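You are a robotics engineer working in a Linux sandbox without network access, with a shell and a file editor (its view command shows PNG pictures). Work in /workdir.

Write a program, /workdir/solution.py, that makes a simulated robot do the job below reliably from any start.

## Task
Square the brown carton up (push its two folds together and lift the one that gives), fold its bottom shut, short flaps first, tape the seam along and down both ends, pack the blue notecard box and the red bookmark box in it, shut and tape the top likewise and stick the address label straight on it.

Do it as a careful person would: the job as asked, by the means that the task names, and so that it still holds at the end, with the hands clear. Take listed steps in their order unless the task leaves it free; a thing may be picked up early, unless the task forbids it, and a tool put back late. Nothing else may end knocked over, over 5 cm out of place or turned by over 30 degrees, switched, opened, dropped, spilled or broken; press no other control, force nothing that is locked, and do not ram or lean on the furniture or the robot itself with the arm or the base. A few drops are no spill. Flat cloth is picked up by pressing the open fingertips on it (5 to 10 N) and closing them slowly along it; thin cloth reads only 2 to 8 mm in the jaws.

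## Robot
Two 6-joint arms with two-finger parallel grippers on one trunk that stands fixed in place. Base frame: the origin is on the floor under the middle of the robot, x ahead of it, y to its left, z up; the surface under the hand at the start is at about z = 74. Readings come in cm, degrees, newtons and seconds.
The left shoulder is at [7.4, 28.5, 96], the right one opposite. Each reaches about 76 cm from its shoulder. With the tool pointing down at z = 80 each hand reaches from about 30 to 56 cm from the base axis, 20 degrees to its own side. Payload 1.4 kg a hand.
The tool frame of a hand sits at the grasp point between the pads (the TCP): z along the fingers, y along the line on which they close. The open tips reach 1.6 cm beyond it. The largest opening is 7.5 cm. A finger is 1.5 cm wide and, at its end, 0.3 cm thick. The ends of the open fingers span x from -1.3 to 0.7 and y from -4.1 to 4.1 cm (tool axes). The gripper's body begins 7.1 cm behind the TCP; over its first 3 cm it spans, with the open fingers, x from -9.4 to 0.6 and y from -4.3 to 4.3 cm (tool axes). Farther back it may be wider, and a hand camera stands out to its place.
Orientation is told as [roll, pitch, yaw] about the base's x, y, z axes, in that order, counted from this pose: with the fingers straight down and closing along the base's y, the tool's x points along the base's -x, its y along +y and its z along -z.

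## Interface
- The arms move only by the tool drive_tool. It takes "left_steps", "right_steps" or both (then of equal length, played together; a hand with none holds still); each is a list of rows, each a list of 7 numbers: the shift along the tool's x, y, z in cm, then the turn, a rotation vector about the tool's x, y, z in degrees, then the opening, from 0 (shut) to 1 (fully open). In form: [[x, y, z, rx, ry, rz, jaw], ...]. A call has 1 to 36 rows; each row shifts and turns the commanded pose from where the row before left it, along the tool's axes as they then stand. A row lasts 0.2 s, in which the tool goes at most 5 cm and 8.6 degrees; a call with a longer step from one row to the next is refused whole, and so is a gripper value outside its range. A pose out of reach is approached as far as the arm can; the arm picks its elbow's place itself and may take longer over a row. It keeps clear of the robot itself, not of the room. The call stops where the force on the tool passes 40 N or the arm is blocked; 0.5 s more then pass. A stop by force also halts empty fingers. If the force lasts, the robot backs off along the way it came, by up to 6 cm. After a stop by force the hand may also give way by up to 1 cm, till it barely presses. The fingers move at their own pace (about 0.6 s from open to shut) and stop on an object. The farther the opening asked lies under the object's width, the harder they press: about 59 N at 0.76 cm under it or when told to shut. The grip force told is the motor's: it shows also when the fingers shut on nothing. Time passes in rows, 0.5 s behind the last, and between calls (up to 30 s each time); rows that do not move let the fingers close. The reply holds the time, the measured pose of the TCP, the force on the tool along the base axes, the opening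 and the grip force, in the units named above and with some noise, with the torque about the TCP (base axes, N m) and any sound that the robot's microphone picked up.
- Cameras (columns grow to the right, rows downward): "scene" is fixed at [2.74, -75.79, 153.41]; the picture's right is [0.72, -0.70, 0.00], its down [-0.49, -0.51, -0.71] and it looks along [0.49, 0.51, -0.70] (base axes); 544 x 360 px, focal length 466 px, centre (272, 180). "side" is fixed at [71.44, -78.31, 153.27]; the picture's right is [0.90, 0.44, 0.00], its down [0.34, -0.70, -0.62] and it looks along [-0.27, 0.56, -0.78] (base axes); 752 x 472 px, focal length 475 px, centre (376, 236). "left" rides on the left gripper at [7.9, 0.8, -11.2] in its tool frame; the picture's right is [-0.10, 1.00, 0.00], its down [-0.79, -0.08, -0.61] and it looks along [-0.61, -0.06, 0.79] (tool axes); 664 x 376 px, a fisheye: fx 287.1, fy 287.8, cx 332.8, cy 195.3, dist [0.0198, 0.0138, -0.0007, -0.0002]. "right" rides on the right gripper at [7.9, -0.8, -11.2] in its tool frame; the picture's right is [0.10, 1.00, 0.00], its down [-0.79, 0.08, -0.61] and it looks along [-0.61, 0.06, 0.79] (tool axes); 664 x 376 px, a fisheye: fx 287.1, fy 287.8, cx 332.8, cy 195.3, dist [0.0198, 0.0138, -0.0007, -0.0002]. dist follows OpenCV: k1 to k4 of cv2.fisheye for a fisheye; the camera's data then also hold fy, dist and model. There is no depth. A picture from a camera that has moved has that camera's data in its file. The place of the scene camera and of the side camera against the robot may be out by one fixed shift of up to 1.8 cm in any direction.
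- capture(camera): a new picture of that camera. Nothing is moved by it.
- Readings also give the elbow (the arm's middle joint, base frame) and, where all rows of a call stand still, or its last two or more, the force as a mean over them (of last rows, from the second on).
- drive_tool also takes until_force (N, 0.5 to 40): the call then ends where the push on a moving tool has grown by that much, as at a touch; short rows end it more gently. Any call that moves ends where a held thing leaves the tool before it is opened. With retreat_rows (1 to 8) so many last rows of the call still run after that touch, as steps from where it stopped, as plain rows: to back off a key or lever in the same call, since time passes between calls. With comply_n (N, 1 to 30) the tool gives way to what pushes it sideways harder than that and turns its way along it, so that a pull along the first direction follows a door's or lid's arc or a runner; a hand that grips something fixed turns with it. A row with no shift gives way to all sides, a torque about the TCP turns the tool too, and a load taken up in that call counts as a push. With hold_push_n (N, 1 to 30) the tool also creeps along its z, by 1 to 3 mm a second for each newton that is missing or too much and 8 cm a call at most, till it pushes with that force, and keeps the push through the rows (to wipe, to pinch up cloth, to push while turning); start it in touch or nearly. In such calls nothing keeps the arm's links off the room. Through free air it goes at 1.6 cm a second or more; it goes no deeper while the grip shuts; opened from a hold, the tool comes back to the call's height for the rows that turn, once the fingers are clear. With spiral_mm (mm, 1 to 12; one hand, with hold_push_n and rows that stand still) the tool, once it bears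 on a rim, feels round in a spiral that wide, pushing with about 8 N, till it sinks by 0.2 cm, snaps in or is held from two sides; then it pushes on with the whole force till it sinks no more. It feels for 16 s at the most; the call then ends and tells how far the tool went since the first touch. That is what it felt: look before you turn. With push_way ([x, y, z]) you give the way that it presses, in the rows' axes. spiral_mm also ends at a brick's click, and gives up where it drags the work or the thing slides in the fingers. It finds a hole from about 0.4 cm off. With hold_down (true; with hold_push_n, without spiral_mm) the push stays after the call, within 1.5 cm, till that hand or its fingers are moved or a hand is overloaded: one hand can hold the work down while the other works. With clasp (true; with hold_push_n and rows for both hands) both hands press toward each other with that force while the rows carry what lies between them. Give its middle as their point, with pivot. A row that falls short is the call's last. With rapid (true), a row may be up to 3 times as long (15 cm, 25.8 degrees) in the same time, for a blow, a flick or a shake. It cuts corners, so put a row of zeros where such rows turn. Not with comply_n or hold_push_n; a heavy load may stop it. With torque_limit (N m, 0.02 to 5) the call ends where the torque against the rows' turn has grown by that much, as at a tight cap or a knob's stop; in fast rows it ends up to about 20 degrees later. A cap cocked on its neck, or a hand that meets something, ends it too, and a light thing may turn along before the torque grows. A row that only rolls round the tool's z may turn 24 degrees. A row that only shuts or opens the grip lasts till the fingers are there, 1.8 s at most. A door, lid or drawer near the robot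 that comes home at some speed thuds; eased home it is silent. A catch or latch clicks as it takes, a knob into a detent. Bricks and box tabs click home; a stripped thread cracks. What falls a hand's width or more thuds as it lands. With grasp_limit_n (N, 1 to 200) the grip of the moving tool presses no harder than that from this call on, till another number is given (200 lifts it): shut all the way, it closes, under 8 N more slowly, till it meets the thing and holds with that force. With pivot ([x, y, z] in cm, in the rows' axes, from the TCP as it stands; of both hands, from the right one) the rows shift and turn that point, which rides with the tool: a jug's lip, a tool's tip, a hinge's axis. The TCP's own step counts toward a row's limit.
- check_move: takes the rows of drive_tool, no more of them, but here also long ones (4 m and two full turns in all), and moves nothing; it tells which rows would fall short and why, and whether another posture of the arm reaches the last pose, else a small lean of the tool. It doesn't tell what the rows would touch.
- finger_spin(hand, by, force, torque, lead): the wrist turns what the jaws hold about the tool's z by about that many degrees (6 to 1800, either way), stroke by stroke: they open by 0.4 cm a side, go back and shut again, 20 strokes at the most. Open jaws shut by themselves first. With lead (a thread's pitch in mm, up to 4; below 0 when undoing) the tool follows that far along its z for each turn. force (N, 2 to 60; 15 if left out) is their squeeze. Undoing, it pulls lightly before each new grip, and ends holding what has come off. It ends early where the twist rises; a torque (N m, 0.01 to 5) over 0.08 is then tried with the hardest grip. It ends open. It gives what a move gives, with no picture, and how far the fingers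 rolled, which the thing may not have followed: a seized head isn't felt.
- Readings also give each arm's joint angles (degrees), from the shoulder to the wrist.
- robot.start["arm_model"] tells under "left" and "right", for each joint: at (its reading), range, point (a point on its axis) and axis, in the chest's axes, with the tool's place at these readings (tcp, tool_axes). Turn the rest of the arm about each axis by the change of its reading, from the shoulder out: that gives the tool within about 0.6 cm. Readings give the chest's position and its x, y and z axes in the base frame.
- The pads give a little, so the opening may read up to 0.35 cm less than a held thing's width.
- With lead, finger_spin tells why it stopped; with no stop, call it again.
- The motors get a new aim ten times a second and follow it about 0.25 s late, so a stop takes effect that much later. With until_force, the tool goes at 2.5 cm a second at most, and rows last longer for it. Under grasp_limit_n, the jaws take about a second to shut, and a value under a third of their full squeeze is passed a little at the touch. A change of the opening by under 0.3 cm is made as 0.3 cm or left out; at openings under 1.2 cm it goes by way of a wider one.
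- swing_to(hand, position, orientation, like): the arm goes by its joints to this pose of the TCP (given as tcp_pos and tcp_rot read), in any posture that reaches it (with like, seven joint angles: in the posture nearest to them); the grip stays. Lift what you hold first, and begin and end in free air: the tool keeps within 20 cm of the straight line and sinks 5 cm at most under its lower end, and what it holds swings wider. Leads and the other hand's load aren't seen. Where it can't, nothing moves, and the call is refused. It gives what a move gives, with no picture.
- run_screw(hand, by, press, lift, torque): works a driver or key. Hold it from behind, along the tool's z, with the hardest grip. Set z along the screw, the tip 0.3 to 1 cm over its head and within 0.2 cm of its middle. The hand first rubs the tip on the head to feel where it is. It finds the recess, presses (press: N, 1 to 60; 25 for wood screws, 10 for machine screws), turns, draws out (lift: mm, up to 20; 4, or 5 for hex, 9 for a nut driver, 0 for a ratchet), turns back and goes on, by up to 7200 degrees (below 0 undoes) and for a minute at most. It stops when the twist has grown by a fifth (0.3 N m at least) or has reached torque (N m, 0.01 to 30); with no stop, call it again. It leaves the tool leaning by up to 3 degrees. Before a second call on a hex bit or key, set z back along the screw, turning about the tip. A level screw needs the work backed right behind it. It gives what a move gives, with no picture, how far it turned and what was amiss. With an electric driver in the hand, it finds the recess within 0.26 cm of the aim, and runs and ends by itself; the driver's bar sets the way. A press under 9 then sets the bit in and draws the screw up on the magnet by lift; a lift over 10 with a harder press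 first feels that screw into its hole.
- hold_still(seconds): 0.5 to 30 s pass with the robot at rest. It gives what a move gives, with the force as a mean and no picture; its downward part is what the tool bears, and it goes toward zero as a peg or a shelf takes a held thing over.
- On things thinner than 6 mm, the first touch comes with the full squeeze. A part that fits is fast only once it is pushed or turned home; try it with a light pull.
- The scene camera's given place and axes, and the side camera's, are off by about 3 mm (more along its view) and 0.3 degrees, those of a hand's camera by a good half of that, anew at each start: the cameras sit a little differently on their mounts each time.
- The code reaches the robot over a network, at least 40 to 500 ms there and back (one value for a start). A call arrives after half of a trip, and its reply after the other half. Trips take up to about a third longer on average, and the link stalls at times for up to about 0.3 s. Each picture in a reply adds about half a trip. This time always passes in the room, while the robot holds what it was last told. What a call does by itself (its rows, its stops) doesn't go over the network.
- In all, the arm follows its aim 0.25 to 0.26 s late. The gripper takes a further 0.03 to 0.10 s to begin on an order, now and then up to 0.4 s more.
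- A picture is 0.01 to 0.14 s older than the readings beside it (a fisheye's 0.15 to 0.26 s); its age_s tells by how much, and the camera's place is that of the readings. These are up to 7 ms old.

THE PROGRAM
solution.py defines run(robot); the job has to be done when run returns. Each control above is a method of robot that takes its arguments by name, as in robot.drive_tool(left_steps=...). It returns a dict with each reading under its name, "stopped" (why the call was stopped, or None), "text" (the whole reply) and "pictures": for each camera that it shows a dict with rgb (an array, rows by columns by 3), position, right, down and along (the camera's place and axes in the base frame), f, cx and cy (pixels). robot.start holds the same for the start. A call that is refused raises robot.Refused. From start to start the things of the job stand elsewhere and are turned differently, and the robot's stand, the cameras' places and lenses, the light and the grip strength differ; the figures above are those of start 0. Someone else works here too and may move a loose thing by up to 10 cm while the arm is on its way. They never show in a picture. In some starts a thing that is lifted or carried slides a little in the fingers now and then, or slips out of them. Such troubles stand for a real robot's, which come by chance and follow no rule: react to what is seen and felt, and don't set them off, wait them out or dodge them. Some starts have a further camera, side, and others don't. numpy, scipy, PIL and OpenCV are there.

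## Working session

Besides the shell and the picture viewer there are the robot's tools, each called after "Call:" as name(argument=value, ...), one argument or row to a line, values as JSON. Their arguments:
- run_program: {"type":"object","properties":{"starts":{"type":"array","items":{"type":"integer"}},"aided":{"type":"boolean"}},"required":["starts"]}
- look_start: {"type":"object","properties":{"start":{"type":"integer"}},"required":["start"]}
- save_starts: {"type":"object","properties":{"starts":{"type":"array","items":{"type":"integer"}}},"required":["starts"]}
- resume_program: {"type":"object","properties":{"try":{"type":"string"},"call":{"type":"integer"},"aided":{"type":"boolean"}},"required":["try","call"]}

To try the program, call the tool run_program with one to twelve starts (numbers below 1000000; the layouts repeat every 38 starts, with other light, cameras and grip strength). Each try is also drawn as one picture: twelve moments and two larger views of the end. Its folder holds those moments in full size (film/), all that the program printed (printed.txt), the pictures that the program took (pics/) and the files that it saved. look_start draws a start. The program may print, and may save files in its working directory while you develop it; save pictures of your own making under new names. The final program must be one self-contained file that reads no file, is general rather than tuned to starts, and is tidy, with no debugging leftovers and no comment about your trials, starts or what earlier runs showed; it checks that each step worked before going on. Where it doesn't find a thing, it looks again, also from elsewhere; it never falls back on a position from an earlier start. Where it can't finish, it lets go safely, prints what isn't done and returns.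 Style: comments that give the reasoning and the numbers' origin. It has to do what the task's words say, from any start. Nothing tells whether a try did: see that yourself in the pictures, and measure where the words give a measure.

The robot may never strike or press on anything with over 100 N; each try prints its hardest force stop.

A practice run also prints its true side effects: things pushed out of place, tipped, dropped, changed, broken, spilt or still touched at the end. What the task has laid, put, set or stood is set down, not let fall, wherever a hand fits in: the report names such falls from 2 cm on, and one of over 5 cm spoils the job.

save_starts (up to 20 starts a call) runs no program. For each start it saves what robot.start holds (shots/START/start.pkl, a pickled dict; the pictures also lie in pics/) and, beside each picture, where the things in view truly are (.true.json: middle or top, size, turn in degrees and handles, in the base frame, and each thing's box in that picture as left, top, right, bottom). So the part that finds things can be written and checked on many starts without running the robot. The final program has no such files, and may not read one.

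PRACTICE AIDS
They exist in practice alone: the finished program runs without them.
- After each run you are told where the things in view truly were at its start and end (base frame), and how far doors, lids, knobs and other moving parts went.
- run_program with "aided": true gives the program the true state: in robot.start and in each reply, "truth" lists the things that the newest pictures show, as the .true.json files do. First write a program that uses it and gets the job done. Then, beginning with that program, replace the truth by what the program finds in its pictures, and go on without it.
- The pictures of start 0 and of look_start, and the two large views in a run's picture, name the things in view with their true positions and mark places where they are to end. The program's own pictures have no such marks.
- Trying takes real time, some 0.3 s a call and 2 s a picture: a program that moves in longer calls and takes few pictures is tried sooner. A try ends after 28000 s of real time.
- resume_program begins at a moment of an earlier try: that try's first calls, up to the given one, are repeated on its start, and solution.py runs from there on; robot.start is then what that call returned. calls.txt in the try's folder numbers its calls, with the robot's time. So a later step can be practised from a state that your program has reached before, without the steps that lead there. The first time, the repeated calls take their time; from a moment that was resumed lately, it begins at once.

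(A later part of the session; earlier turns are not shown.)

```bash
cd /workdir; cat src/50_carry.py src/60_square.py
```

```text
# ---------------------------------------------------------------- picking and placing

@dataclass
class Grip:
    """The TCP's pose in a thing's own frame, with the jaws' opening before and width after."""
    place: np.ndarray
    turn: np.ndarray
    opening: float
    width: float

    def aim(self, thing, jaw=0, force=(0, 0, 0), contact=(0, 0, 0)):
        return Aim(thing.place + thing.turn @ self.place, thing.turn @ self.turn, jaw, vec(force),
                   (vec(contact) - self.place) @ self.turn)

    def held(self, thing, tool):
        turn = tool.turn @ self.turn.T
        return replace(thing, place=tool.place - turn @ self.place, turn=turn)

    def load(self, thing):
        if thing.name == GUN.name:
            weight, centre, balls = GUN_WEIGHT, vec(3.25, 0, 0), GUN_BALLS
        else:
            x, y, radius = thing.size / 2 - (1, 1, 0)
            weight, centre, balls = 0.6, np.zeros(3), vec(list(product((-x, x), (-y, 0, y), [0], [radius])))
        return Load(weight, (centre - self.place) @ self.turn,
                    np.c_[(balls[:, :3] - self.place) @ self.turn, balls[:, 3]])


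def handle_grip(camera_side, tilt):
    """On the gun's handle just behind the roll, the fingers leaning towards the roll."""
    return Grip(vec(-6, -1.7, -0.2), axes(vec(sin(tilt), 0, -cos(tilt)), camera_side * X), 0.7, 2.2)


# The wrist cannot roll far enough to take the gun for taping from where it lies, so the gun is
# first turned with the hand the other way round.
CARRYING, TAPING = handle_grip(-1, 20), handle_grip(1, 15)
GUN_WEIGHT = 4.3
GUN_BALLS = vec([(x, -1.7, 0, 1.8) for x in (-13.7, -10.7, -7.7, -4.7)]
                + [(3.75 + 3 * cos(a), 0.85 + 3 * sin(a), z, 2.4) for a in range(0, 360, 60) for z in (-0.8, 0.8)]
                + [(13.3, -4.1, -1, 2.2), (13.3, -4.1, 1, 2.2), (10.3, -3.6, 0, 2.5), (-1.7, -2.6, 0, 2.5)])


def box_grips(thing, tilts=(0, 15, 30)):
    """From above across the width, the fingertips 1.6 cm down its sides."""
    width, _, height = thing.size
    return [Grip(Z * height / 2, pointing(towards, tilt), (width + 1.9) / OPENING, width)
            for tilt in tilts for towards in (90, -90)]


def ease_of_grip(work, hand, thing, grip):
    aim = grip.aim(thing, grip.opening)
    # Fingers may pass close by a neighbour; 1.5 cm more keeps that from ruling the choice.
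    return min(work.ease(thing.name, **{hand: [aim, aim.shifted(9 * Z)]}) + 1.5,
               work.ease(*work.things, **{hand: [aim, aim.shifted(9 * Z)]}))


def pick(work, hand, name, plan):
    """Grip the thing as plan(thing) says. Returns the grip, with the thing not yet lifted."""
    arms = work.arms
    for _ in range(3):
        thing = work.things[name]
        grip = plan(thing)
        over = grip.aim(thing, grip.opening).shifted(10 * Z)
        # Held as for taping, the camera would be past the roll, which it has to see.
        work.travel(**{hand: over.shifted(5 * thing.turn[:, 0] * (grip is TAPING))})
        found = work.find(thing, work.picture(hand))
        if np.linalg.norm(found.place - thing.place) < 2 and abs(wrap(found.yaw - thing.yaw)) < 12 \
                and np.linalg.norm(arms.aim[hand].place - over.place) < 6:
            break
    else:
        raise Failed(f"the {name} does not stay where it was seen")
    work.homes.setdefault(name, found)
    aim = grip.aim(found, grip.opening)
    arms.move(**{hand: aim.shifted(5 * Z)})
    arms.move(step=1.5, **{hand: aim})
    # The small boxes are light card: 14 N carries them and leaves them whole.
    width = arms.grip(hand, 0, grasp_limit_n=200 if name == GUN.name else 14)
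    check(abs(width - grip.width) < 0.7, f"the {hand} hand has missed the {name}")
    arms.load[hand] = grip.load(found)
    return grip


def put(work, hand, thing, grip, opening=None):
    """Lower the thing from above its place and let go."""
    arms = work.arms
    arms.move(step=1, **{hand: grip.aim(thing).shifted(-0.1 * Z)})
    check(abs(arms.width(hand) - grip.width) < 0.7, f"the {thing.name} is no longer in the {hand} hand")
    arms.load[hand] = Load()
    arms.move(**{hand: grip.aim(thing)})
    arms.grip(hand, opening or grip.opening, grasp_limit_n=200)
    arms.move(**{hand: arms.aim[hand].shifted(9 * Z)})
    work.note(thing)


def carry(work, hand, name, aim):
    """Go straight if that is free, since a thing that slips then falls least far."""
    way = [work.arms.aim[hand].towards(aim, k) for k in np.linspace(0, 1, 12)]
    other = other_than(hand)
    if work.arms.ease(work.boxes(name), **{hand: way, other: work.arms.aim[other]}) > 0.8:
        work.arms.move(step=2.5, **{hand: way})
    else:
        work.travel(name, **{hand: aim})


def shift(work, hand, name, places, grips, lift):
    """Take the thing to the first of the places that suits, keeping it low over the table."""
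    def plan(thing):
        nonlocal goal
        usable = [(grip, ease_of_grip(work, hand, thing, grip)) for grip in grips]
        goal, (grip, _) = choose(f"move the {name}", product(places, usable),
                                 lambda c: c[1][1] if c[1][1] < 0 else
                                 min(c[1][1], ease_of_grip(work, hand, c[0], c[1][0])))
        return grip

    goal = None
    grip = pick(work, hand, name, plan)
    thing = work.things[name]
    work.arms.move(step=1, **{hand: grip.aim(thing).shifted(lift * Z)})
    carry(work, hand, name, grip.aim(goal).shifted(lift * Z))
    put(work, hand, goal, grip)


def laid(thing, x, y, yaw):
    return thing.slid((x - thing.place[0], y - thing.place[1], yaw - thing.yaw))


def turn_gun(work):
    """Lay the gun to the right of the work, turned so that it can be taken for taping."""
    gun = work.things[GUN.name]
    places = [laid(gun, work.edge + x, y, yaw)
              for y, yaw, x in product(range(-61, -45, 3), (30, 38, 46), (15, 12, 18))]
    places = [place for place in places
              if work.gap_round(place, "carton") > 2 and ease_of_grip(work, "right", place, TAPING) > 2.5]
    shift(work, "right", GUN.name, places, [CARRYING], lift=4)


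def return_gun(work):
    shift(work, "right", GUN.name, [work.homes[GUN.name]], [CARRYING], lift=4)


def clear_goods(work):
    """Move each box, where needed, to the left of the work and within easy reach of the left hand."""
    def handy(thing):
        return (thing.box().corners()[:, 1].min() > 11 and
                max(ease_of_grip(work, "left", thing, grip) for grip in box_grips(thing, [0])) > 2)

    # The one farther left goes first, as it may be in the other's way.
    for thing in sorted((work.things[good.name] for good in GOODS), key=lambda thing: -thing.place[1]):
        if not handy(thing):
            spots = sorted(product(work.edge + np.arange(6, 26, 3), range(16, 40, 3), (90, 45, 0, 135)),
                           key=lambda spot: np.linalg.norm(spot[:2] - thing.place[:2]))
            places = (laid(thing, x, y, thing.yaw + wrap(yaw - thing.yaw, 180)) for x, y, yaw in spots)
            places = [place for place in places if work.over_table(place.box().corners()) > 1.5
                      and work.gap_round(place) > 3]
            shift(work, "left", thing.name, list(islice(filter(handy, places), 12)), box_grips(thing), lift=4.5)


# ---------------------------------------------------------------- squaring the carton up

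def opened(flat, corner):
    """The lying tube at another corner angle, its lower wall where it was."""
    return lying_carton(flat.place + level(flat.yaw) * WIDTH / 2 * (cos(flat.corner) - cos(corner)), flat.yaw, corner)


def on_folds(flat, corner, push, lift=2.0):
    """The left fingertips against the left fold; the right fold in the notch of the right ones.

    The right hand pushes along the short wall, which keeps the fold in the notch, and lifts it with
    the 2 N that the four creases take.
    """
    d, lower = level(flat.yaw), flat.walls()[0][3]
    out, onwards = Z * sin(corner) - d * cos(corner), Z * cos(corner) + d * sin(corner)
    tilt = np.interp(corner, (30, 70, 90, 120), (35, 52, 45, 30))
    force = lift * onwards - push * out
    return {"left": tips_at(lower + d * LENGTH / 2, pointing(flat.yaw + 180, 33, -90), 0,
                            -d * (force @ d) - (2 + 0.1 * push) * Z),
            "right": tips_at(lower - d * LENGTH / 2 + (WIDTH - 0.1) * out, pointing(flat.yaw - 20, tilt, 90), 0.13, force)}


def together(poses):
    """From a list of both hands' aims to each hand's list."""
    return {hand: [pose[hand] for pose in poses] for hand in poses[0]}


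def beside_folds(flat, gap, height):
    d = level(flat.yaw)
    return {hand: Aim(aim.place + side * gap * d + height * Z, aim.turn, aim.jaw)
            for (hand, aim), side in zip(on_folds(flat, 0, 0).items(), (1, -1))}


def ease_of_squaring(work, flat):
    poses = [beside_folds(flat, 2, 6), beside_folds(flat, 2, 0), *(on_folds(flat, c, 0) for c in (0, 45, 90))]
    return min(work.ease("carton", **together(poses)),
               work.ease("carton", right=[on_folds(flat, corner, 0)["right"] for corner in (115, 140)]),
               work.over_table([aim.tip for aim in poses[1].values()]))


def square_up(work, push):
    arms, flat = work.arms, work.carton
    d = level(flat.yaw)
    work.travel(**beside_folds(flat, 2, 6))
    # The tips slide up to the folds on the table, so that they meet both layers.
    low = {hand: replace(aim, force=-2 * Z) for hand, aim in beside_folds(flat, 2, -0.1).items()}
    arms.move(step=1.5, **low)
    arms.move(step=0.7, **together([on_folds(flat, 0, force, lift=-2) for force in (2, 12)]))
    # The flat carton buckles at about 14 N, and then takes less and less.
    steps = ((3, 12, 0), (7, push, 0.5), (15, push, 1), (25, 11, 2), (40, 8, 2), (55, 6, 2), (70, 5, 2), (90, 5, 1.5))
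    arms.move(step=0.8, turn=3, **together([on_folds(flat, *step) for step in steps]))
    left = arms.aim["left"]
    arms.move(left=[Aim(left.place + shift, left.turn) for shift in (3 * d + 3 * Z, 12 * d + 17 * Z)])
    # The creases spring back by about 50 degrees, so the tube is leant over as far as it goes.
    steps = ((100, 5, 1.5), (115, 5, 1.5), (128, 4, 1.5), (140, 3, 1.5), (130, 1, 0), (115, 0, 0), (100, 0, 0))
    arms.move(step=0.8, turn=3, right=[on_folds(flat, *step)["right"] for step in steps])
    arms.move(right=arms.aim["right"].shifted(6 * Z))
    work.note(opened(flat, 85))


def tipped(place, yaw, angle, corner):
    """The tube with its near end raised from lying (0 degrees) to standing (90)."""
    d = level(yaw)
    return Carton(place, turned(d * angle) @ np.c_[d, Z, np.cross(d, Z)], corner)


def raising(lying, standing):
    """The carton on its way from lying to standing, 1.5 cm clear of the table."""
    way = []
    for k in np.linspace(0, 1, 7):
        place = lying.place + k * (standing.place - lying.place)
        place[2] = TABLE + 1.5 + (standing.place[2] - TABLE) * sin(90 * k) + (lying.place[2] - TABLE) * cos(90 * k)
        way.append(replace(tipped(place, lying.yaw + k * wrap(standing.yaw - lying.yaw), 90 * k, lying.corner),
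                           upper=lying.upper))
    return way


def pinching_long(carton, hand, droop, jaw=0):
    """On the uppermost flap at the near end, from the hand's own side, 55 degrees off the tube's axis.

    While the tube lies, the fingers point down by droop more than it, to keep the hand off the trunk.
    """
    d, n, u = carton.turn.T
    side = d if hand == "left" else -d
    point = carton.walls()[0][2] - (CREASE[2] + FLAP[2] - 2.5) * u
    return tips_at(point, axes((u * cos(droop) - n * sin(droop)) * cos(55) - side * sin(55), side), jaw)


def standing_way(hand, lying, standing):
    """Aims for: the open fingers off the flap, on it, the raising, setting down, drawing off."""
    first, poses = pinching_long(lying, hand, 20, 0.5), raising(lying, standing)
    way = [pinching_long(pose, hand, droop) for pose, droop in zip(poses, np.linspace(20, -2, len(poses)))]
    last = way[-1].shifted(-1.7 * Z)
    return [first.shifted(1.5 * Z - 5.5 * lying.turn[:, 2]), first, *way, last, replace(last, jaw=0.5).backed(6)]


def stand_up(work, places):
    """Raise the lying tube by a long flap and stand it at the first of the places that suits."""
    arms, lying = work.arms, work.carton

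    def rate(candidate):
        standing, hand = candidate
        return min(work.ease("carton", **{hand: standing_way(hand, lying, standing)}),
                   *(work.gap_round(pose) + 0.5 for pose in raising(lying, standing)[1:]))

    standing, hand = choose("stand the carton up", ((place, hand) for place in places for hand in HANDS), rate)
    off, on, *way, down, away = standing_way(hand, lying, standing)
    work.travel(**{hand: off})
    arms.move(**{hand: on})
    check(0.05 < arms.grip(hand, 0) < 1, "the fingers have missed the flap")
    arms.load[hand] = Load(1.0, (lying.place - on.place) @ on.turn)
    arms.move(turn=5, **{hand: way})
    arms.move(step=1, **{hand: down})
    arms.load[hand] = Load()
    arms.grip(hand, 0.5)
    arms.move(**{hand: away})
    # The lower long wall is now the near one.
    work.note(replace(standing, corner=180 - lying.corner))


def pressing(flat, spots, force=0.0, before=None):
    """Shut fingertips on spots of the flat carton. The table holds it back with 0.4 of their force."""
    aims = {}
    for hand, (spot, turn) in spots.items():
        point = flat.place + flat.turn @ spot
        pull = np.zeros(3) if before is None else point - before.place - before.turn @ spot
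        pull = 0.4 * pull / max(np.linalg.norm(pull), 0.3)
        aims[hand] = tips_at(vec(*point[:2], TABLE + 1), turn, 0, force * (pull - Z))
    return aims


def sliding(flat, goal, share=1.0):
    change = vec(*(goal.place - flat.place)[:2], wrap(goal.yaw - flat.yaw))
    return [flat.slid(k * change) for k in np.linspace(0, share, 7)]


def drags(flat, goal):
    """Ways to drag the carton towards the goal: two hands can turn it, one can only shift it."""
    shifted = laid(flat, *goal.place[:2], flat.yaw)
    single = [(sliding(flat, shifted), {"right": (np.zeros(3), pointing(20, tilt))}) for tilt in (10, 35)]
    double = []
    for share, across, tilt in product((1, 0.6, 0.3), (90, 115, 65, 140), (30, 50)):
        way = sliding(flat, goal, share)
        spot = 9 * level(across) @ way[3].turn
        double.append((way, {"left": (spot, pointing(-50, tilt)), "right": (-spot, pointing(35, 25))}))
    return single + double if abs(wrap(goal.yaw - flat.yaw)) < 8 else double + single


def bring_flat(work):
    """Drag the flat carton to where both hands can square it up and one can then raise it."""
    arms = work.arms

    def ease_at(flat):
        room = min(work.gap_round(flat) + 1, work.over_table(flat.place) - 4)
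        if room > 0:
            room = min(room, ease_of_squaring(work, flat))
        if room > 0:
            tube = opened(flat, 85)
            room = min(room, max(work.ease("carton", **{hand: standing_way(hand, tube, tube)[:2]}) for hand in HANDS))
        return room

    def swept(way):
        # A tight place at the start is no reason to stay there.
        return min(work.gap_round(pose) + 2 + max(0, 1 - work.gap_round(way[0])) for pose in way[1:])

    for _ in range(6):
        flat = work.find(work.carton, work.look_at("right", work.carton.place, 38) + work.picture(*work.eyes.fixed))
        if ease_at(flat) > 1.5:
            return
        spots = sorted(product(work.edge + np.arange(8, 30, 2.5), range(-34, -8, 3), range(70, 125, 10)),
                       key=lambda s: np.linalg.norm([*(s[:2] - flat.place[:2]), 0.3 * wrap(s[2] - flat.yaw)]))
        goal = choose("square the carton up", (laid(flat, *spot) for spot in spots),
                      lambda goal: min(ease_at(goal), swept(sliding(flat, goal)) + 0.5), ample=3.2)
        way, spots = choose("drag the carton", drags(flat, goal), lambda drag: min(
            swept(drag[0]), work.ease("carton", **together([pressing(pose, drag[1]) for pose in drag[0]]))))
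        work.travel(**{hand: aim.shifted(5 * Z) for hand, aim in pressing(flat, spots).items()})
        arms.move(step=1.5, **together([pressing(flat, spots, force) for force in (0, 6)]))
        arms.move(step=1, **together([pressing(pose, spots, 6, before) for before, pose in zip(way, way[1:])]))
        arms.move(**{hand: [aim, aim.shifted(6 * Z)] for hand, aim in pressing(way[-1], spots).items()})
        work.note(way[-1])
    raise Failed("the flat carton does not come to where it can be squared up")
```

```bash
cd /workdir; cat src/65_flaps.py src/70_tape.py src/90_job.py dev/harness.py dev/mock.py dev/lay.py
```

```text
# ---------------------------------------------------------------- folding the flaps

# The flap that each hand folds: the left hand the left short one and the near long one.
SHORT, LONG = {"left": 0, "right": 1}, {"left": 2, "right": 3}


def on_flap(carton, k, turn, angle, force=0.0, jaw=0.35, radius=5.6):
    """The flap between the open fingers, the outer one's pad pushing it over."""
    hinge, inward = carton.hinge(k)
    pad = -np.sign(inward @ turn[:, 1]) * jaw * OPENING / 2 * Y
    onwards = inward * cos(angle) - Z * sin(angle)
    point = hinge + radius * (inward * sin(angle) + Z * cos(angle)) - 0.2 * onwards
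    return replace(tips_at(point - turn @ pad, turn, jaw, force * onwards), contact=TIP + pad)


def astride(carton, k, turn, radius, jaw):
    return tips_at(carton.hinge(k)[0] + radius * Z, turn, jaw)


def short_turn(carton, hand, tilt, angle=0):
    """The jaws close across the flap. Deep in the carton the fingers lean, to keep off its rim."""
    inward = carton.hinge(SHORT[hand])[1]
    lean = turned(np.cross(Z, inward) * np.interp(angle, (0, 100), (0, -20)))
    return lean @ pointing(heading(inward) + (90 if hand == "left" else -90), tilt)


def on_short(carton, hand, tilt, angle, force=None):
    # A short flap gives at 6 N; past 100 degrees less of the push is lost to friction.
    force = np.interp(angle, (0, 12, 60, 100), (0, 6, 6, 4.5)) if force is None else force
    return on_flap(carton, SHORT[hand], short_turn(carton, hand, tilt, angle), angle, force)


def pinching_shorts(carton, tilt, radius=5.2, jaw=0):
    return {hand: astride(carton, SHORT[hand], short_turn(carton, hand, tilt), radius, jaw) for hand in HANDS}


def ease_of_shorts(work, carton, tilt):
    poses = [pinching_shorts(carton, tilt, 10, 0.7)]
    poses += [{hand: on_short(carton, hand, tilt, angle) for hand in HANDS} for angle in (0, 45, 90, 137)]
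    # Near the end the two hands come within 1 cm of each other, wherever the carton stands.
    return min(work.ease("carton", **together(poses[:3])),
               *(work.ease("carton", **{hand: way}) for hand, way in together(poses).items()))


def flap_angle(work, hand, k):
    """How far the finger that pushes the flap has truly got."""
    tool, (hinge, inward) = work.arms.measured(hand), work.carton.hinge(k)
    out = tool.place + tool.turn @ work.arms.aim[hand].contact - hinge
    return np.degrees(np.arctan2(out @ inward, out[2]))


def take_flaps(work, over, on):
    """Come down astride two flaps and pinch them."""
    work.travel(**over)
    work.arms.move(step=1.5, **{hand: replace(on[hand], jaw=over[hand].jaw) for hand in HANDS})
    work.arms.move(**on)
    work.arms.move(**on)
    check(all(0.05 < work.arms.width(hand) < 1 for hand in HANDS), "the fingers have missed a flap")


def fold_shorts(work):
    arms, found = work.arms, work.carton
    tilt = choose("fold the short flaps", (40, 25, 55), lambda tilt: ease_of_shorts(work, found, tilt))
    take_flaps(work, pinching_shorts(found, tilt, 10, 0.7), pinching_shorts(found, tilt))
    # The short flaps pass between the long ones only while the tube is square. So the left hand
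    # holds it so, against the right hand's push, until the right flap is well in.
    carton = work.note(replace(found, corner=90))
    held, d = pinching_shorts(carton, tilt), level(carton.yaw)
    arms.move(**held)
    arms.move(right=on_short(carton, "right", tilt, 0))
    right = [on_short(carton, "right", tilt, angle) for angle in (6, 12, 20, 30)]
    arms.move(step=1, right=right, left=[replace(held["left"], force=-d * (aim.force @ d)) for aim in right])
    arms.move(step=1, left=[on_short(carton, "left", tilt, angle, 6) for angle in (12, 20, 30)])
    arms.move(step=1, **{hand: [on_short(carton, hand, tilt, angle) for angle in (45, 60, 75, 90)] for hand in HANDS})
    # A flap springs back by 55 degrees, so it has to be folded as far as it goes, to 137.
    steps = ((105, 4.5), (120, 4.5), (137, 9))
    arms.move(step=1, **{hand: [on_short(carton, hand, tilt, *step) for step in steps] for hand in HANDS})
    reached = min(flap_angle(work, hand, SHORT[hand]) for hand in HANDS)
    back = {hand: [on_short(carton, hand, tilt, angle, 0) for angle in (120, 90, 70)] for hand in HANDS}
    arms.move(**{hand: way + [way[-1].shifted(8 * Z)] for hand, way in back.items()})
    work.note(replace(carton, upper=vec(82, 82, 0, 0)))
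    check(reached > 125, "the short flaps have not gone in")


def long_turn(carton, hand, slant):
    """Each hand comes along the crease from its own end."""
    return pointing(carton.yaw + (180 + slant[0] if hand == "left" else slant[1]), 50)


def on_long(carton, hand, slant, angle, force, back=0.0, jaw=0.35, radius=6):
    aim = on_flap(carton, LONG[hand], long_turn(carton, hand, slant), angle, force, jaw, radius)
    return aim.shifted(level(carton.yaw) * (back if hand == "left" else -back))


def top_of(carton):
    """The middle of the seam when the upper flaps are shut."""
    return carton.place + (CREASE[2] + CARD / 2) * Z


def across_seam(carton, slant, force):
    """One finger on each long flap, on the half of the seam that is taped last."""
    return tips_at(top_of(carton) + 3 * level(carton.yaw), long_turn(carton, "left", slant), 0.35, -force * Z)


def shutting_longs(carton, slant):
    """From half shut on. The far flap goes first, so that the fingers do not meet."""
    steps = ((50, 65, 7, 1, 0.35), (55, 80, 6, 2, 0), (70, 90, 6, 3, 0), (90, 90, 5, 3, 0))
    return [{"left": on_long(carton, "left", slant, near, force, back),
             "right": on_long(carton, "right", slant, far, force, back, jaw, 5)} for near, far, force, back, jaw in steps]


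def over_longs(carton, slant, radius, jaw=0.6):
    return {hand: astride(carton, LONG[hand], long_turn(carton, hand, slant), radius, jaw) for hand in HANDS}


def ease_of_longs(work, carton, slant):
    last = shutting_longs(carton, slant)[-1]
    return min(work.ease("carton", **together([over_longs(carton, slant, 10), over_longs(carton, slant, 6)])),
               *(work.ease("carton", **{hand: last[hand]}) for hand in HANDS))


SLANTS = list(product((0, 20, -20), (-25, -45, -10)))


def fold_longs(work, goal):
    """Slide the carton to the goal by its long flaps, fold them, and keep the left hand on both."""
    arms, found = work.arms, work.carton
    slant = choose("fold the long flaps", SLANTS,
                   lambda slant: min(ease_of_longs(work, carton, slant) for carton in (found, goal)))
    take_flaps(work, over_longs(found, slant, 10), over_longs(found, slant, 6, 0))
    way = [over_longs(pose, slant, 6, 0) for pose in sliding(found, goal)]
    arms.move(step=1, turn=3, **{hand: [aim.shifted(0.3 * Z) for aim in aims] + aims[-1:]
                                 for hand, aims in together(way).items()})
    carton = work.note(replace(found, place=goal.place, turn=goal.turn, corner=90))
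    arms.move(**{hand: on_long(carton, hand, slant, 0, 0) for hand in HANDS})
    # At about 21 degrees the long flaps wedge on the edges of the short ones, which stand a little
    # proud, and need some 15 N to press them down.
    for angle, force in ((8, 6), (14, 9), (25, 11), (32, 13), (35, 15), (35, 17), (35, 19), (35, 22)):
        arms.move(step=1, **{hand: on_long(carton, hand, slant, angle, force) for hand in HANDS})
        if min(flap_angle(work, hand, LONG[hand]) for hand in HANDS) > 32:
            break
    poses = shutting_longs(carton, slant)
    arms.move(step=1, **together(poses))
    arms.move(step=1, left=across_seam(carton, slant, 10), right=replace(poses[-1]["right"], force=np.zeros(3)))
    arms.move(right=arms.aim["right"].backed(7))
    work.note(replace(carton, upper=SHUT))
    check(arms.measured("left").tip[2] < top_of(carton)[2] + 1.3, "the long flaps have not shut")


# ---------------------------------------------------------------- taping

# In the gun's frame: the roller that presses the tape on.
ROLLER, ROLLER_RADIUS = vec(14.25, -5.15, 0), 1.1
# From the carton's middle to the roller's, when it runs on an end wall.
ON_WALL = (LENGTH + CARD) / 2 + ROLLER_RADIUS


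def gun_on(carton, along, up, lean):
    """The gun with its roller so far along and above the seam's middle, its handle leaning ahead."""
    d = level(carton.yaw)
    nose, back = -Z * cos(lean) - d * sin(lean), Z * sin(lean) - d * cos(lean)
    turn = np.c_[nose, back, np.cross(nose, back)]
    return replace(GUN, place=top_of(carton) + along * d + up * Z - turn @ ROLLER, turn=turn)


def rolling(carton, grip, steps):
    """Aims for steps of: along, up, lean, push along, push down."""
    return [grip.aim(gun_on(carton, along, up, lean), 0, ahead * level(carton.yaw) - down * Z, ROLLER)
            for along, up, lean, ahead, down in steps]


UP_THE_WALL = ((-16, -5, -35, 0, 0), (-ON_WALL, -5, -35, 1, 0), (-ON_WALL, -5, -35, 5, 0), (-ON_WALL, -2, -30, 5, 0),
               (-ON_WALL, 0, -20, 4, 0), (-11, 1.3, -10, 2, 1), (-9, 1.1, 0, 1, 4), (-8, 1.1, 5, 1, 7), (-4, 1.1, 10, 2, 7))
ALONG_THE_TOP = ((2, 1.1, 25, 2, 8), (8, 1.1, 42, 2, 8))
DOWN_THE_WALL = ((10.2, 1.1, 46, 1, 5), (11.4, 0.8, 48, -1, 3), (ON_WALL, -0.5, 48, -5, 1), (ON_WALL, -5.5, 48, -5, 2))
CUTTING = ((ON_WALL, -5.5, 30, -5, 0), (16, -4, 30, 0, 0))


def steadying(carton, hold, force=0.0):
    """The shut left fingers on the far flap, clear of the tape, against the gun's push on the last wall."""
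    along, towards, tilt, roll = hold
    return tips_at(top_of(carton) + carton.turn @ vec(along, -5.3, 0), pointing(towards, tilt, roll), 0,
                   force * (0.25 * level(carton.yaw) - Z))


HOLDS = list(product((-2, 3, -6), (-90, -115), (60, 70), (-45, 0)))


def ease_of_hold(work, carton, grip, hold):
    way = rolling(carton, grip, ALONG_THE_TOP[-1:] + DOWN_THE_WALL + CUTTING)
    return work.ease("carton", GUN.name, loads={"right": grip.load(GUN)}, left=steadying(carton, hold), right=way)


def taping_place(work):
    """Where the carton should stand for taping.

    The gun has to come from the right hand's side and end towards the robot, so that the left arm
    can reach round it: at a heading of about 128 degrees.
    """
    found = work.carton

    def rate(carton):
        room = min(work.over_table(carton.box().corners()) + 4, *(work.gap_round(pose) + 1 for pose in sliding(found, carton)[1:]))
        if room > 1:
            room = min(room, max(ease_of_hold(work, carton, TAPING, hold) for hold in HOLDS[::3]))
        if room > 1:
            room = min(room, work.ease("carton", GUN.name, loads={"right": TAPING.load(GUN)},
                                       left=across_seam(carton, SLANTS[0], 0), right=rolling(carton, TAPING, UP_THE_WALL)),
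                       max(min(ease_of_longs(work, pose, slant) for pose in (found, carton)) for slant in SLANTS))
        return room

    spots = sorted(product(range(38, 51, 2), range(-23, -6, 2), (128, 122, 134)),
                   key=lambda s: np.linalg.norm(vec(s) - (45, -14, 128)))
    return choose("tape the carton", (laid(found, *spot) for spot in spots), rate, ample=2.5)


# ---------------------------------------------------------------- the job

def square(work):
    for push in (17, 24):
        bring_flat(work)
        square_up(work, push)
        if work.inspect((1, 1, 4, 12)).corner > 65:
            return
    raise Failed("the carton does not stay open")


def folding_places(work, on_flaps):
    """Places for the standing carton at which both hands reach its short flaps, best first."""
    spots = sorted(product(work.edge + np.arange(9, 28, 2), range(-20, 5, 2), (105, 95, 85)),
                   key=lambda s: np.linalg.norm((vec(s) - (43, -12, 105)) * (1, 1, 0.2)))
    for x, y, yaw in spots:
        carton = standing_carton((x, y), yaw, on_flaps)
        if work.over_table(carton.box().corners()) > 0 and work.gap_round(carton) > 2 \
                and max(ease_of_shorts(work, carton, tilt) for tilt in (40, 25, 55)) > 2:
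            yield carton
# ================= dev harness (never part of the final program) =================
import sys,os,glob,pickle,copy,dataclasses,time
sys.path.insert(0,'/workdir/dev')
import lib
np.set_printoptions(precision=2,suppress=True,linewidth=170)
LIVE=os.getcwd().startswith('/workdir/runs')
def freeze(o):
    if dataclasses.is_dataclass(o) or isinstance(o,View): return ('__dc__',type(o).__name__,freeze(vars(o)))
    if isinstance(o,dict): return {k:freeze(v) for k,v in o.items()}
    if isinstance(o,(list,tuple)): return type(o)(freeze(v) for v in o)
    return o
def thaw(o):
    if isinstance(o,tuple) and len(o)==3 and isinstance(o[0],str) and o[0]=='__dc__':
        c=globals()[o[1]]; x=c.__new__(c); x.__dict__.update(thaw(o[2])); return x
    if isinstance(o,dict): return {k:thaw(v) for k,v in o.items()}
    if isinstance(o,(list,tuple)): return type(o)(thaw(v) for v in o)
    return o
def state(w):
    cut=lambda o,*k:{n:v for n,v in vars(o).items() if n not in k}
    return freeze((cut(w,'robot','arms','eyes'),cut(w.arms,'robot','reply','random'),cut(w.eyes,'robot','arms')))
class Spy:
    def __init__(s,robot):
        s.robot=robot; s.start=robot.start; s.Refused=robot.Refused; s.T={}; s.work=None; s.r=robot.start; s.n=0; s.off=np.zeros(3); s.note(robot.start)
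    def note(s,r):
        for t in r.get('truth',[]) or []: s.T[t['name']]=t
        if 't' in r: s.r=r
        if LIVE and s.work:
            with open('states.pkl','ab') as f: pickle.dump((s.n,{k:v for k,v in s.r.items() if k not in('pictures','text','truth')},s.T,s.off,state(s.work)),f)
        if r.get('stopped'): print(f'   #{s.n} STOP',r['stopped'])
        if r.get('heard'): print(f'   #{s.n} HEARD',r['heard'])
        for k in r:
            if 'reach' in k or 'short' in k: print(f'   #{s.n} SHORT',k,r[k])
        return r
    def __getattr__(s,n):
        def call(**kw): r=getattr(s.robot,n)(**kw); s.n+=1; return s.note(r)
        return call
def states(run,start='*'):
    o={}
    with open(glob.glob(f'/workdir/runs/{run:03d}_start{start}')[0]+'/states.pkl','rb') as f:
        while True:
            try: x=pickle.load(f); o[x[0]]=x
            except EOFError: return o
def begin(robot,run=None,call=None,start='*'):
    global S,ARMS,W
    if LIVE: sys.stdout=open('log.txt','w',buffering=1)
    S=Spy(robot)
    if run is None: W=Work(S)
    else:
        S.n,r,T,S.off,stt=states(run,start)[call]; S.T={**T,**S.T}
        if not LIVE: robot.resume(r,thaw(stt)[1]['command']); S.start=S.r=robot.start
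        W=Work.__new__(Work); W.robot=S; W.arms=Arms(S); W.eyes=Eyes.__new__(Eyes); W.eyes.robot,W.eyes.arms=S,W.arms
        for o,d in zip((W,W.arms,W.eyes),thaw(stt)): o.__dict__.update(d)
    S.work=W; ARMS=W.arms
    take=W.eyes.take
    def keep(c):
        v=take(c)
        if LIVE and W.table is not None:
            os.makedirs('views',exist_ok=True); d={k:x for k,x in vars(v).items() if k!='rgb'}; d['hidden']=np.packbits(v.hidden); d['rgb']=cv2.imencode('.png',v.rgb)[1]
            pickle.dump(d,open(f'views/{S.n:04d}_{c}.pkl','wb'))
        return v
    Eyes.take_=getattr(Eyes,'take_',Eyes.take); take=lambda c:Eyes.take_(W.eyes,c); Eyes.take=lambda s,c:keep(c)
    return W
def mark(tag):
    S.note({}); print(f"== {tag}: call {S.n} t={S.r['t']:.0f} cpu={time.process_time():.0f}")
def cap(*cs):
    if not LIVE: return
    return [W.eyes.take(c) for c in cs if c in HANDS or c in W.eyes.fixed]
def f1(v): return '['+' '.join(f'{x:.1f}' for x in v)+']'
NAMES={'tape gun':'red tape gun','label':'address label'}
def offset():
    S.off=np.mean([W.things[n].place-S.T[NAMES.get(n,n)]['centre'] for n in(GUN.name,GOODS[0].name,GOODS[1].name) if NAMES.get(n,n) in S.T] or [np.zeros(3)],axis=0)*(1,1,0); print('offset',f1(S.off))
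def tr(n):
    t=S.T.get(NAMES.get(n,n)); k=W.things[n]
    if t: print('  ',n,'believed',f1(k.place),f'{k.yaw:.0f}','true',f1(vec(t['centre'])+S.off),t.get('yaw'),'tilt',t.get('tilt'))
def tframe():
    """truth: centre, long axis d (right->left wall), n (front->back), u (bottom->top)"""
    g=lambda n:vec(S.T['brown carton '+n]['centre'])+S.off
    L,R=g('left wall'),g('right wall'); c=(L+R)/2
    return c,unit(L-R),unit(g('back wall')-c),-unit(S.T['brown carton back wall']['axis'])
def ang(n): return S.T['brown carton '+n]['now']
def st(tag='',hands=HANDS,carton=True):
    o=f'#{S.n} {tag}'
    if carton and 'brown carton right wall' in S.T and 'brown carton left wall' in S.T and 'brown carton back wall' in S.T:
        c,d,n,u=tframe(); g=lambda n:f"{S.T.get('brown carton '+n,{}).get('now',np.nan):.0f}"
        o+=f" c{f1(c)} hd{heading(d):.0f} dz{d[2]:.2f} th{np.degrees(np.arctan2(-u[2],u@np.cross(d,Z))):.0f} sh{g('left wall')} B:"+','.join(g(w+' bottom flap') for w in('left','right','front','back'))+' T:'+','.join(g(w+' top flap') for w in('left','right','front','back'))
    for h in([hands] if isinstance(hands,str) else hands):
        m=ARMS.measured(h)
        o+=f" {h[0].upper()} e{f1(m.tip-ARMS.aim[h].tip)} F{f1(push(h))} w{S.r[h+'_grip_width']:.1f}"
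    print(o)
def bel():
    k=W.carton; print('   believed',f1(k.place),f'hd{k.yaw:.0f} corner{k.corner:.0f}',k.upper.round(),k.lower.round())
def push(h):
    """force that the tool exerts at its tip, from how far the joints trail the command"""
    m,c=ARMS.reading(h),ARMS.command[h]; q=joints_for(BELIEVED[h],m.place,m.turn); P=Posture(BELIEVED[h],q)
    tau=(joints_for(BELIEVED[h],c.place,c.turn)-q)*STIFFNESS
    J=vec([P.torques(e,m.place+m.turn@ARMS.aim[h].contact) for e in np.eye(3)]).T; w=1/vec(100,100,100,30,30,30)
    return np.linalg.lstsq(J*w[:,None],tau*w,rcond=None)[0]
def trace(hands=HANDS):
    """log the state after every call of Arms.move"""
    Arms.move_=getattr(Arms,'move_',Arms.move)
    def move(s,*a,**k):
        r=Arms.move_(s,*a,**k)
        if hands and sys._getframe(1).f_code.co_name!='travel': st(sys._getframe(1).f_code.co_name[:8],[h for h in hands if h in k])
        return r
    Arms.move=move
def tapes(): print('  ',[{k:v for k,v in t.items() if k!='box'} for n,t in S.T.items() if 'tape' in n and n!='red tape gun'])
"""dry run of solution.py without physics: python3 dev/mock.py LAYOUT... [-v]   (a resumed experiment ignores LAYOUT)"""
import sys,runpy,pickle,os,io,contextlib,traceback,time; sys.path.insert(0,'/workdir/dev')
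import numpy as np, lib
from scipy.spatial.transform import Rotation as Ro
class Refused(Exception): pass
class Mock:
    Refused=Refused
    def __init__(s,n):
        s.start=pickle.load(open(f'/workdir/shots/{n}/start.pkl','rb')); s.r=dict(s.start); s.n=s.rows=s.pics=0
        s.cmd={h:(np.array(s.r[h+'_tcp_pos']),lib.rpy2R(s.r[h+'_tcp_rot'])) for h in('left','right')}
    def resume(s,r,command):
        s.start={**s.start,**r}; s.r=dict(s.start); s.cmd={h:(a.place,a.turn) for h,a in command.items()}
    def rep(s):
        s.n+=1; s.r=dict(s.r); s.r['t']+=1
        for h,(p,R) in s.cmd.items(): s.r[h+'_tcp_pos']=list(p); s.r[h+'_tcp_rot']=list(lib.R2rpy(R))
        s.r['stopped']=None; return s.r
    def drive_tool(s,left_steps=None,right_steps=None,**kw):
        s.rows+=len(left_steps or right_steps)
        assert not(left_steps and right_steps) or len(left_steps)==len(right_steps)
        for h,rows in(('left',left_steps),('right',right_steps)):
            if rows is None: continue
            assert 1<=len(rows)<=36
            p,R=s.cmd[h]
            for r in rows:
                r=np.array(r); assert np.linalg.norm(r[:3])<=5 and np.linalg.norm(r[3:6])<=8.6 and 0<=r[6]<=1,r
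                p=p+R@r[:3]; R=R@Ro.from_rotvec(r[3:6],degrees=True).as_matrix()
            s.r[h+'_grip_width']=7.5*r[6]; s.cmd[h]=(p,R)
        return s.rep()
    def hold_still(s,seconds): return s.rep()
os.makedirs('/tmp/mock',exist_ok=True); os.chdir('/tmp/mock')
args=[a for a in sys.argv[1:] if a!='-v']
for n in(range(38) if args==['all'] else map(int,args or ['0'])):
    G={'__name__':'sol'}; sys.modules['sol']=type(sys)('sol'); exec(compile(open('/workdir/solution.py').read(),'/workdir/solution.py','exec'),G); g=type('g',(),G); m=Mock(n); W=G['Work']
    def survey(w):
        L=pickle.load(open('/workdir/dev/layouts.pkl','rb'))[n]; laid=G['laid']
        lo,hi=np.array((L['edge'],-78,64.)),np.array((95.7,max(L['gun'][1]+94,L['blue'][1]+8,L['red'][1]+8),74)); w.table=G['Box']((lo+hi)/2,np.eye(3),(hi-lo)/2)
        w.note(G['leaflet_at'](laid(G['LEAFLET_FOOT'],*L['leaf'])))
        for t,k in((G['GUN'],'gun'),(G['GOODS'][0],'blue'),(G['GOODS'][1],'red'),(G['LABEL'],'label')): w.note(laid(t,*L[k]))
        w.note(G['feeder_under'](w.things['label'])); w.note(G['lying_carton'](L['carton'][:2],L['carton'][2],G['FLAT'])); w.rest('left','right')
    def picture(s,*c): m.pics+=len(c); return []
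    G['survey']=survey; W.picture=picture; W.fit=lambda s,t,*a,**k:t; check=G['check']; choose=G['choose']; notes=[]
    G['check']=lambda ok,why: check(ok,why) if 'no room' in why else None
    def spy(what,c,rate,*a,**k):
        t=time.time(); r=choose(what,c,rate,*a,**k); e=rate(r)
        if e<min(1.5,k.get('ample',9)) or time.time()-t>5: notes.append(f'{what}={e:.1f}/{time.time()-t:.0f}s')
        return r
    G['choose']=spy; G['MOCK']=True; t=time.time(); out=io.StringIO(); res='ok'
    with contextlib.redirect_stdout(sys.stdout if '-v' in sys.argv else out):
        try: G['run'](m)
        except Exception as e: res=f'{type(e).__name__} {e} @'+'>'.join(f'{f.name}:{f.lineno}' for f in traceback.extract_tb(e.__traceback__)[1:] if 'solution' in f.filename)
    say=[l for l in out.getvalue().splitlines() if l.startswith(('Not done','Trying','>'))]
    print(n,res,f'{m.n}c {m.rows}r {m.pics}p {time.time()-t:.0f}s',*notes,*say)
import sys; sys.path.insert(0,'/workdir/dev')
from data import *
def mk(s):
    L=pickle.load(open('/workdir/dev/layouts.pkl','rb'))[s]; w=Work(Fake(s)); e=L['edge']
    lo,hi=vec(e,-78,64),vec(95.7,max(L['gun'][1]+94,L['blue'][1]+8,L['red'][1]+8),74); w.table=Box((lo+hi)/2,np.eye(3),(hi-lo)/2)
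    w.note(leaflet_at(laid(LEAFLET_FOOT,*L['leaf'])))
    for t,k in((GUN,'gun'),(GOODS[0],'blue'),(GOODS[1],'red'),(LABEL,'label')): w.note(laid(t,*L[k]))
    w.note(feeder_under(w.things['label'])); w.note(lying_carton(L['carton'][:2],L['carton'][2],FLAT)); return w
if __name__=='__main__':
  for s in(0,1,12,22):
    w=mk(s); g=w.things[GUN.name]; print(s,g.place,'home',ease_of_grip(w,'right',g,CARRYING)); del w.things['carton']
    for y in(-64,-58,-52):
        print(y,' '.join(f"{yaw}/{x}:{min(ease_of_grip(w,'right',p,TAPING),9):.0f},{ease_of_grip(w,'right',p,CARRYING):.0f},{w.gap_round(p):.0f}" for yaw in(25,35,45,55) for x in(12,18) for p in[laid(g,w.edge+x,y,yaw)]))
```

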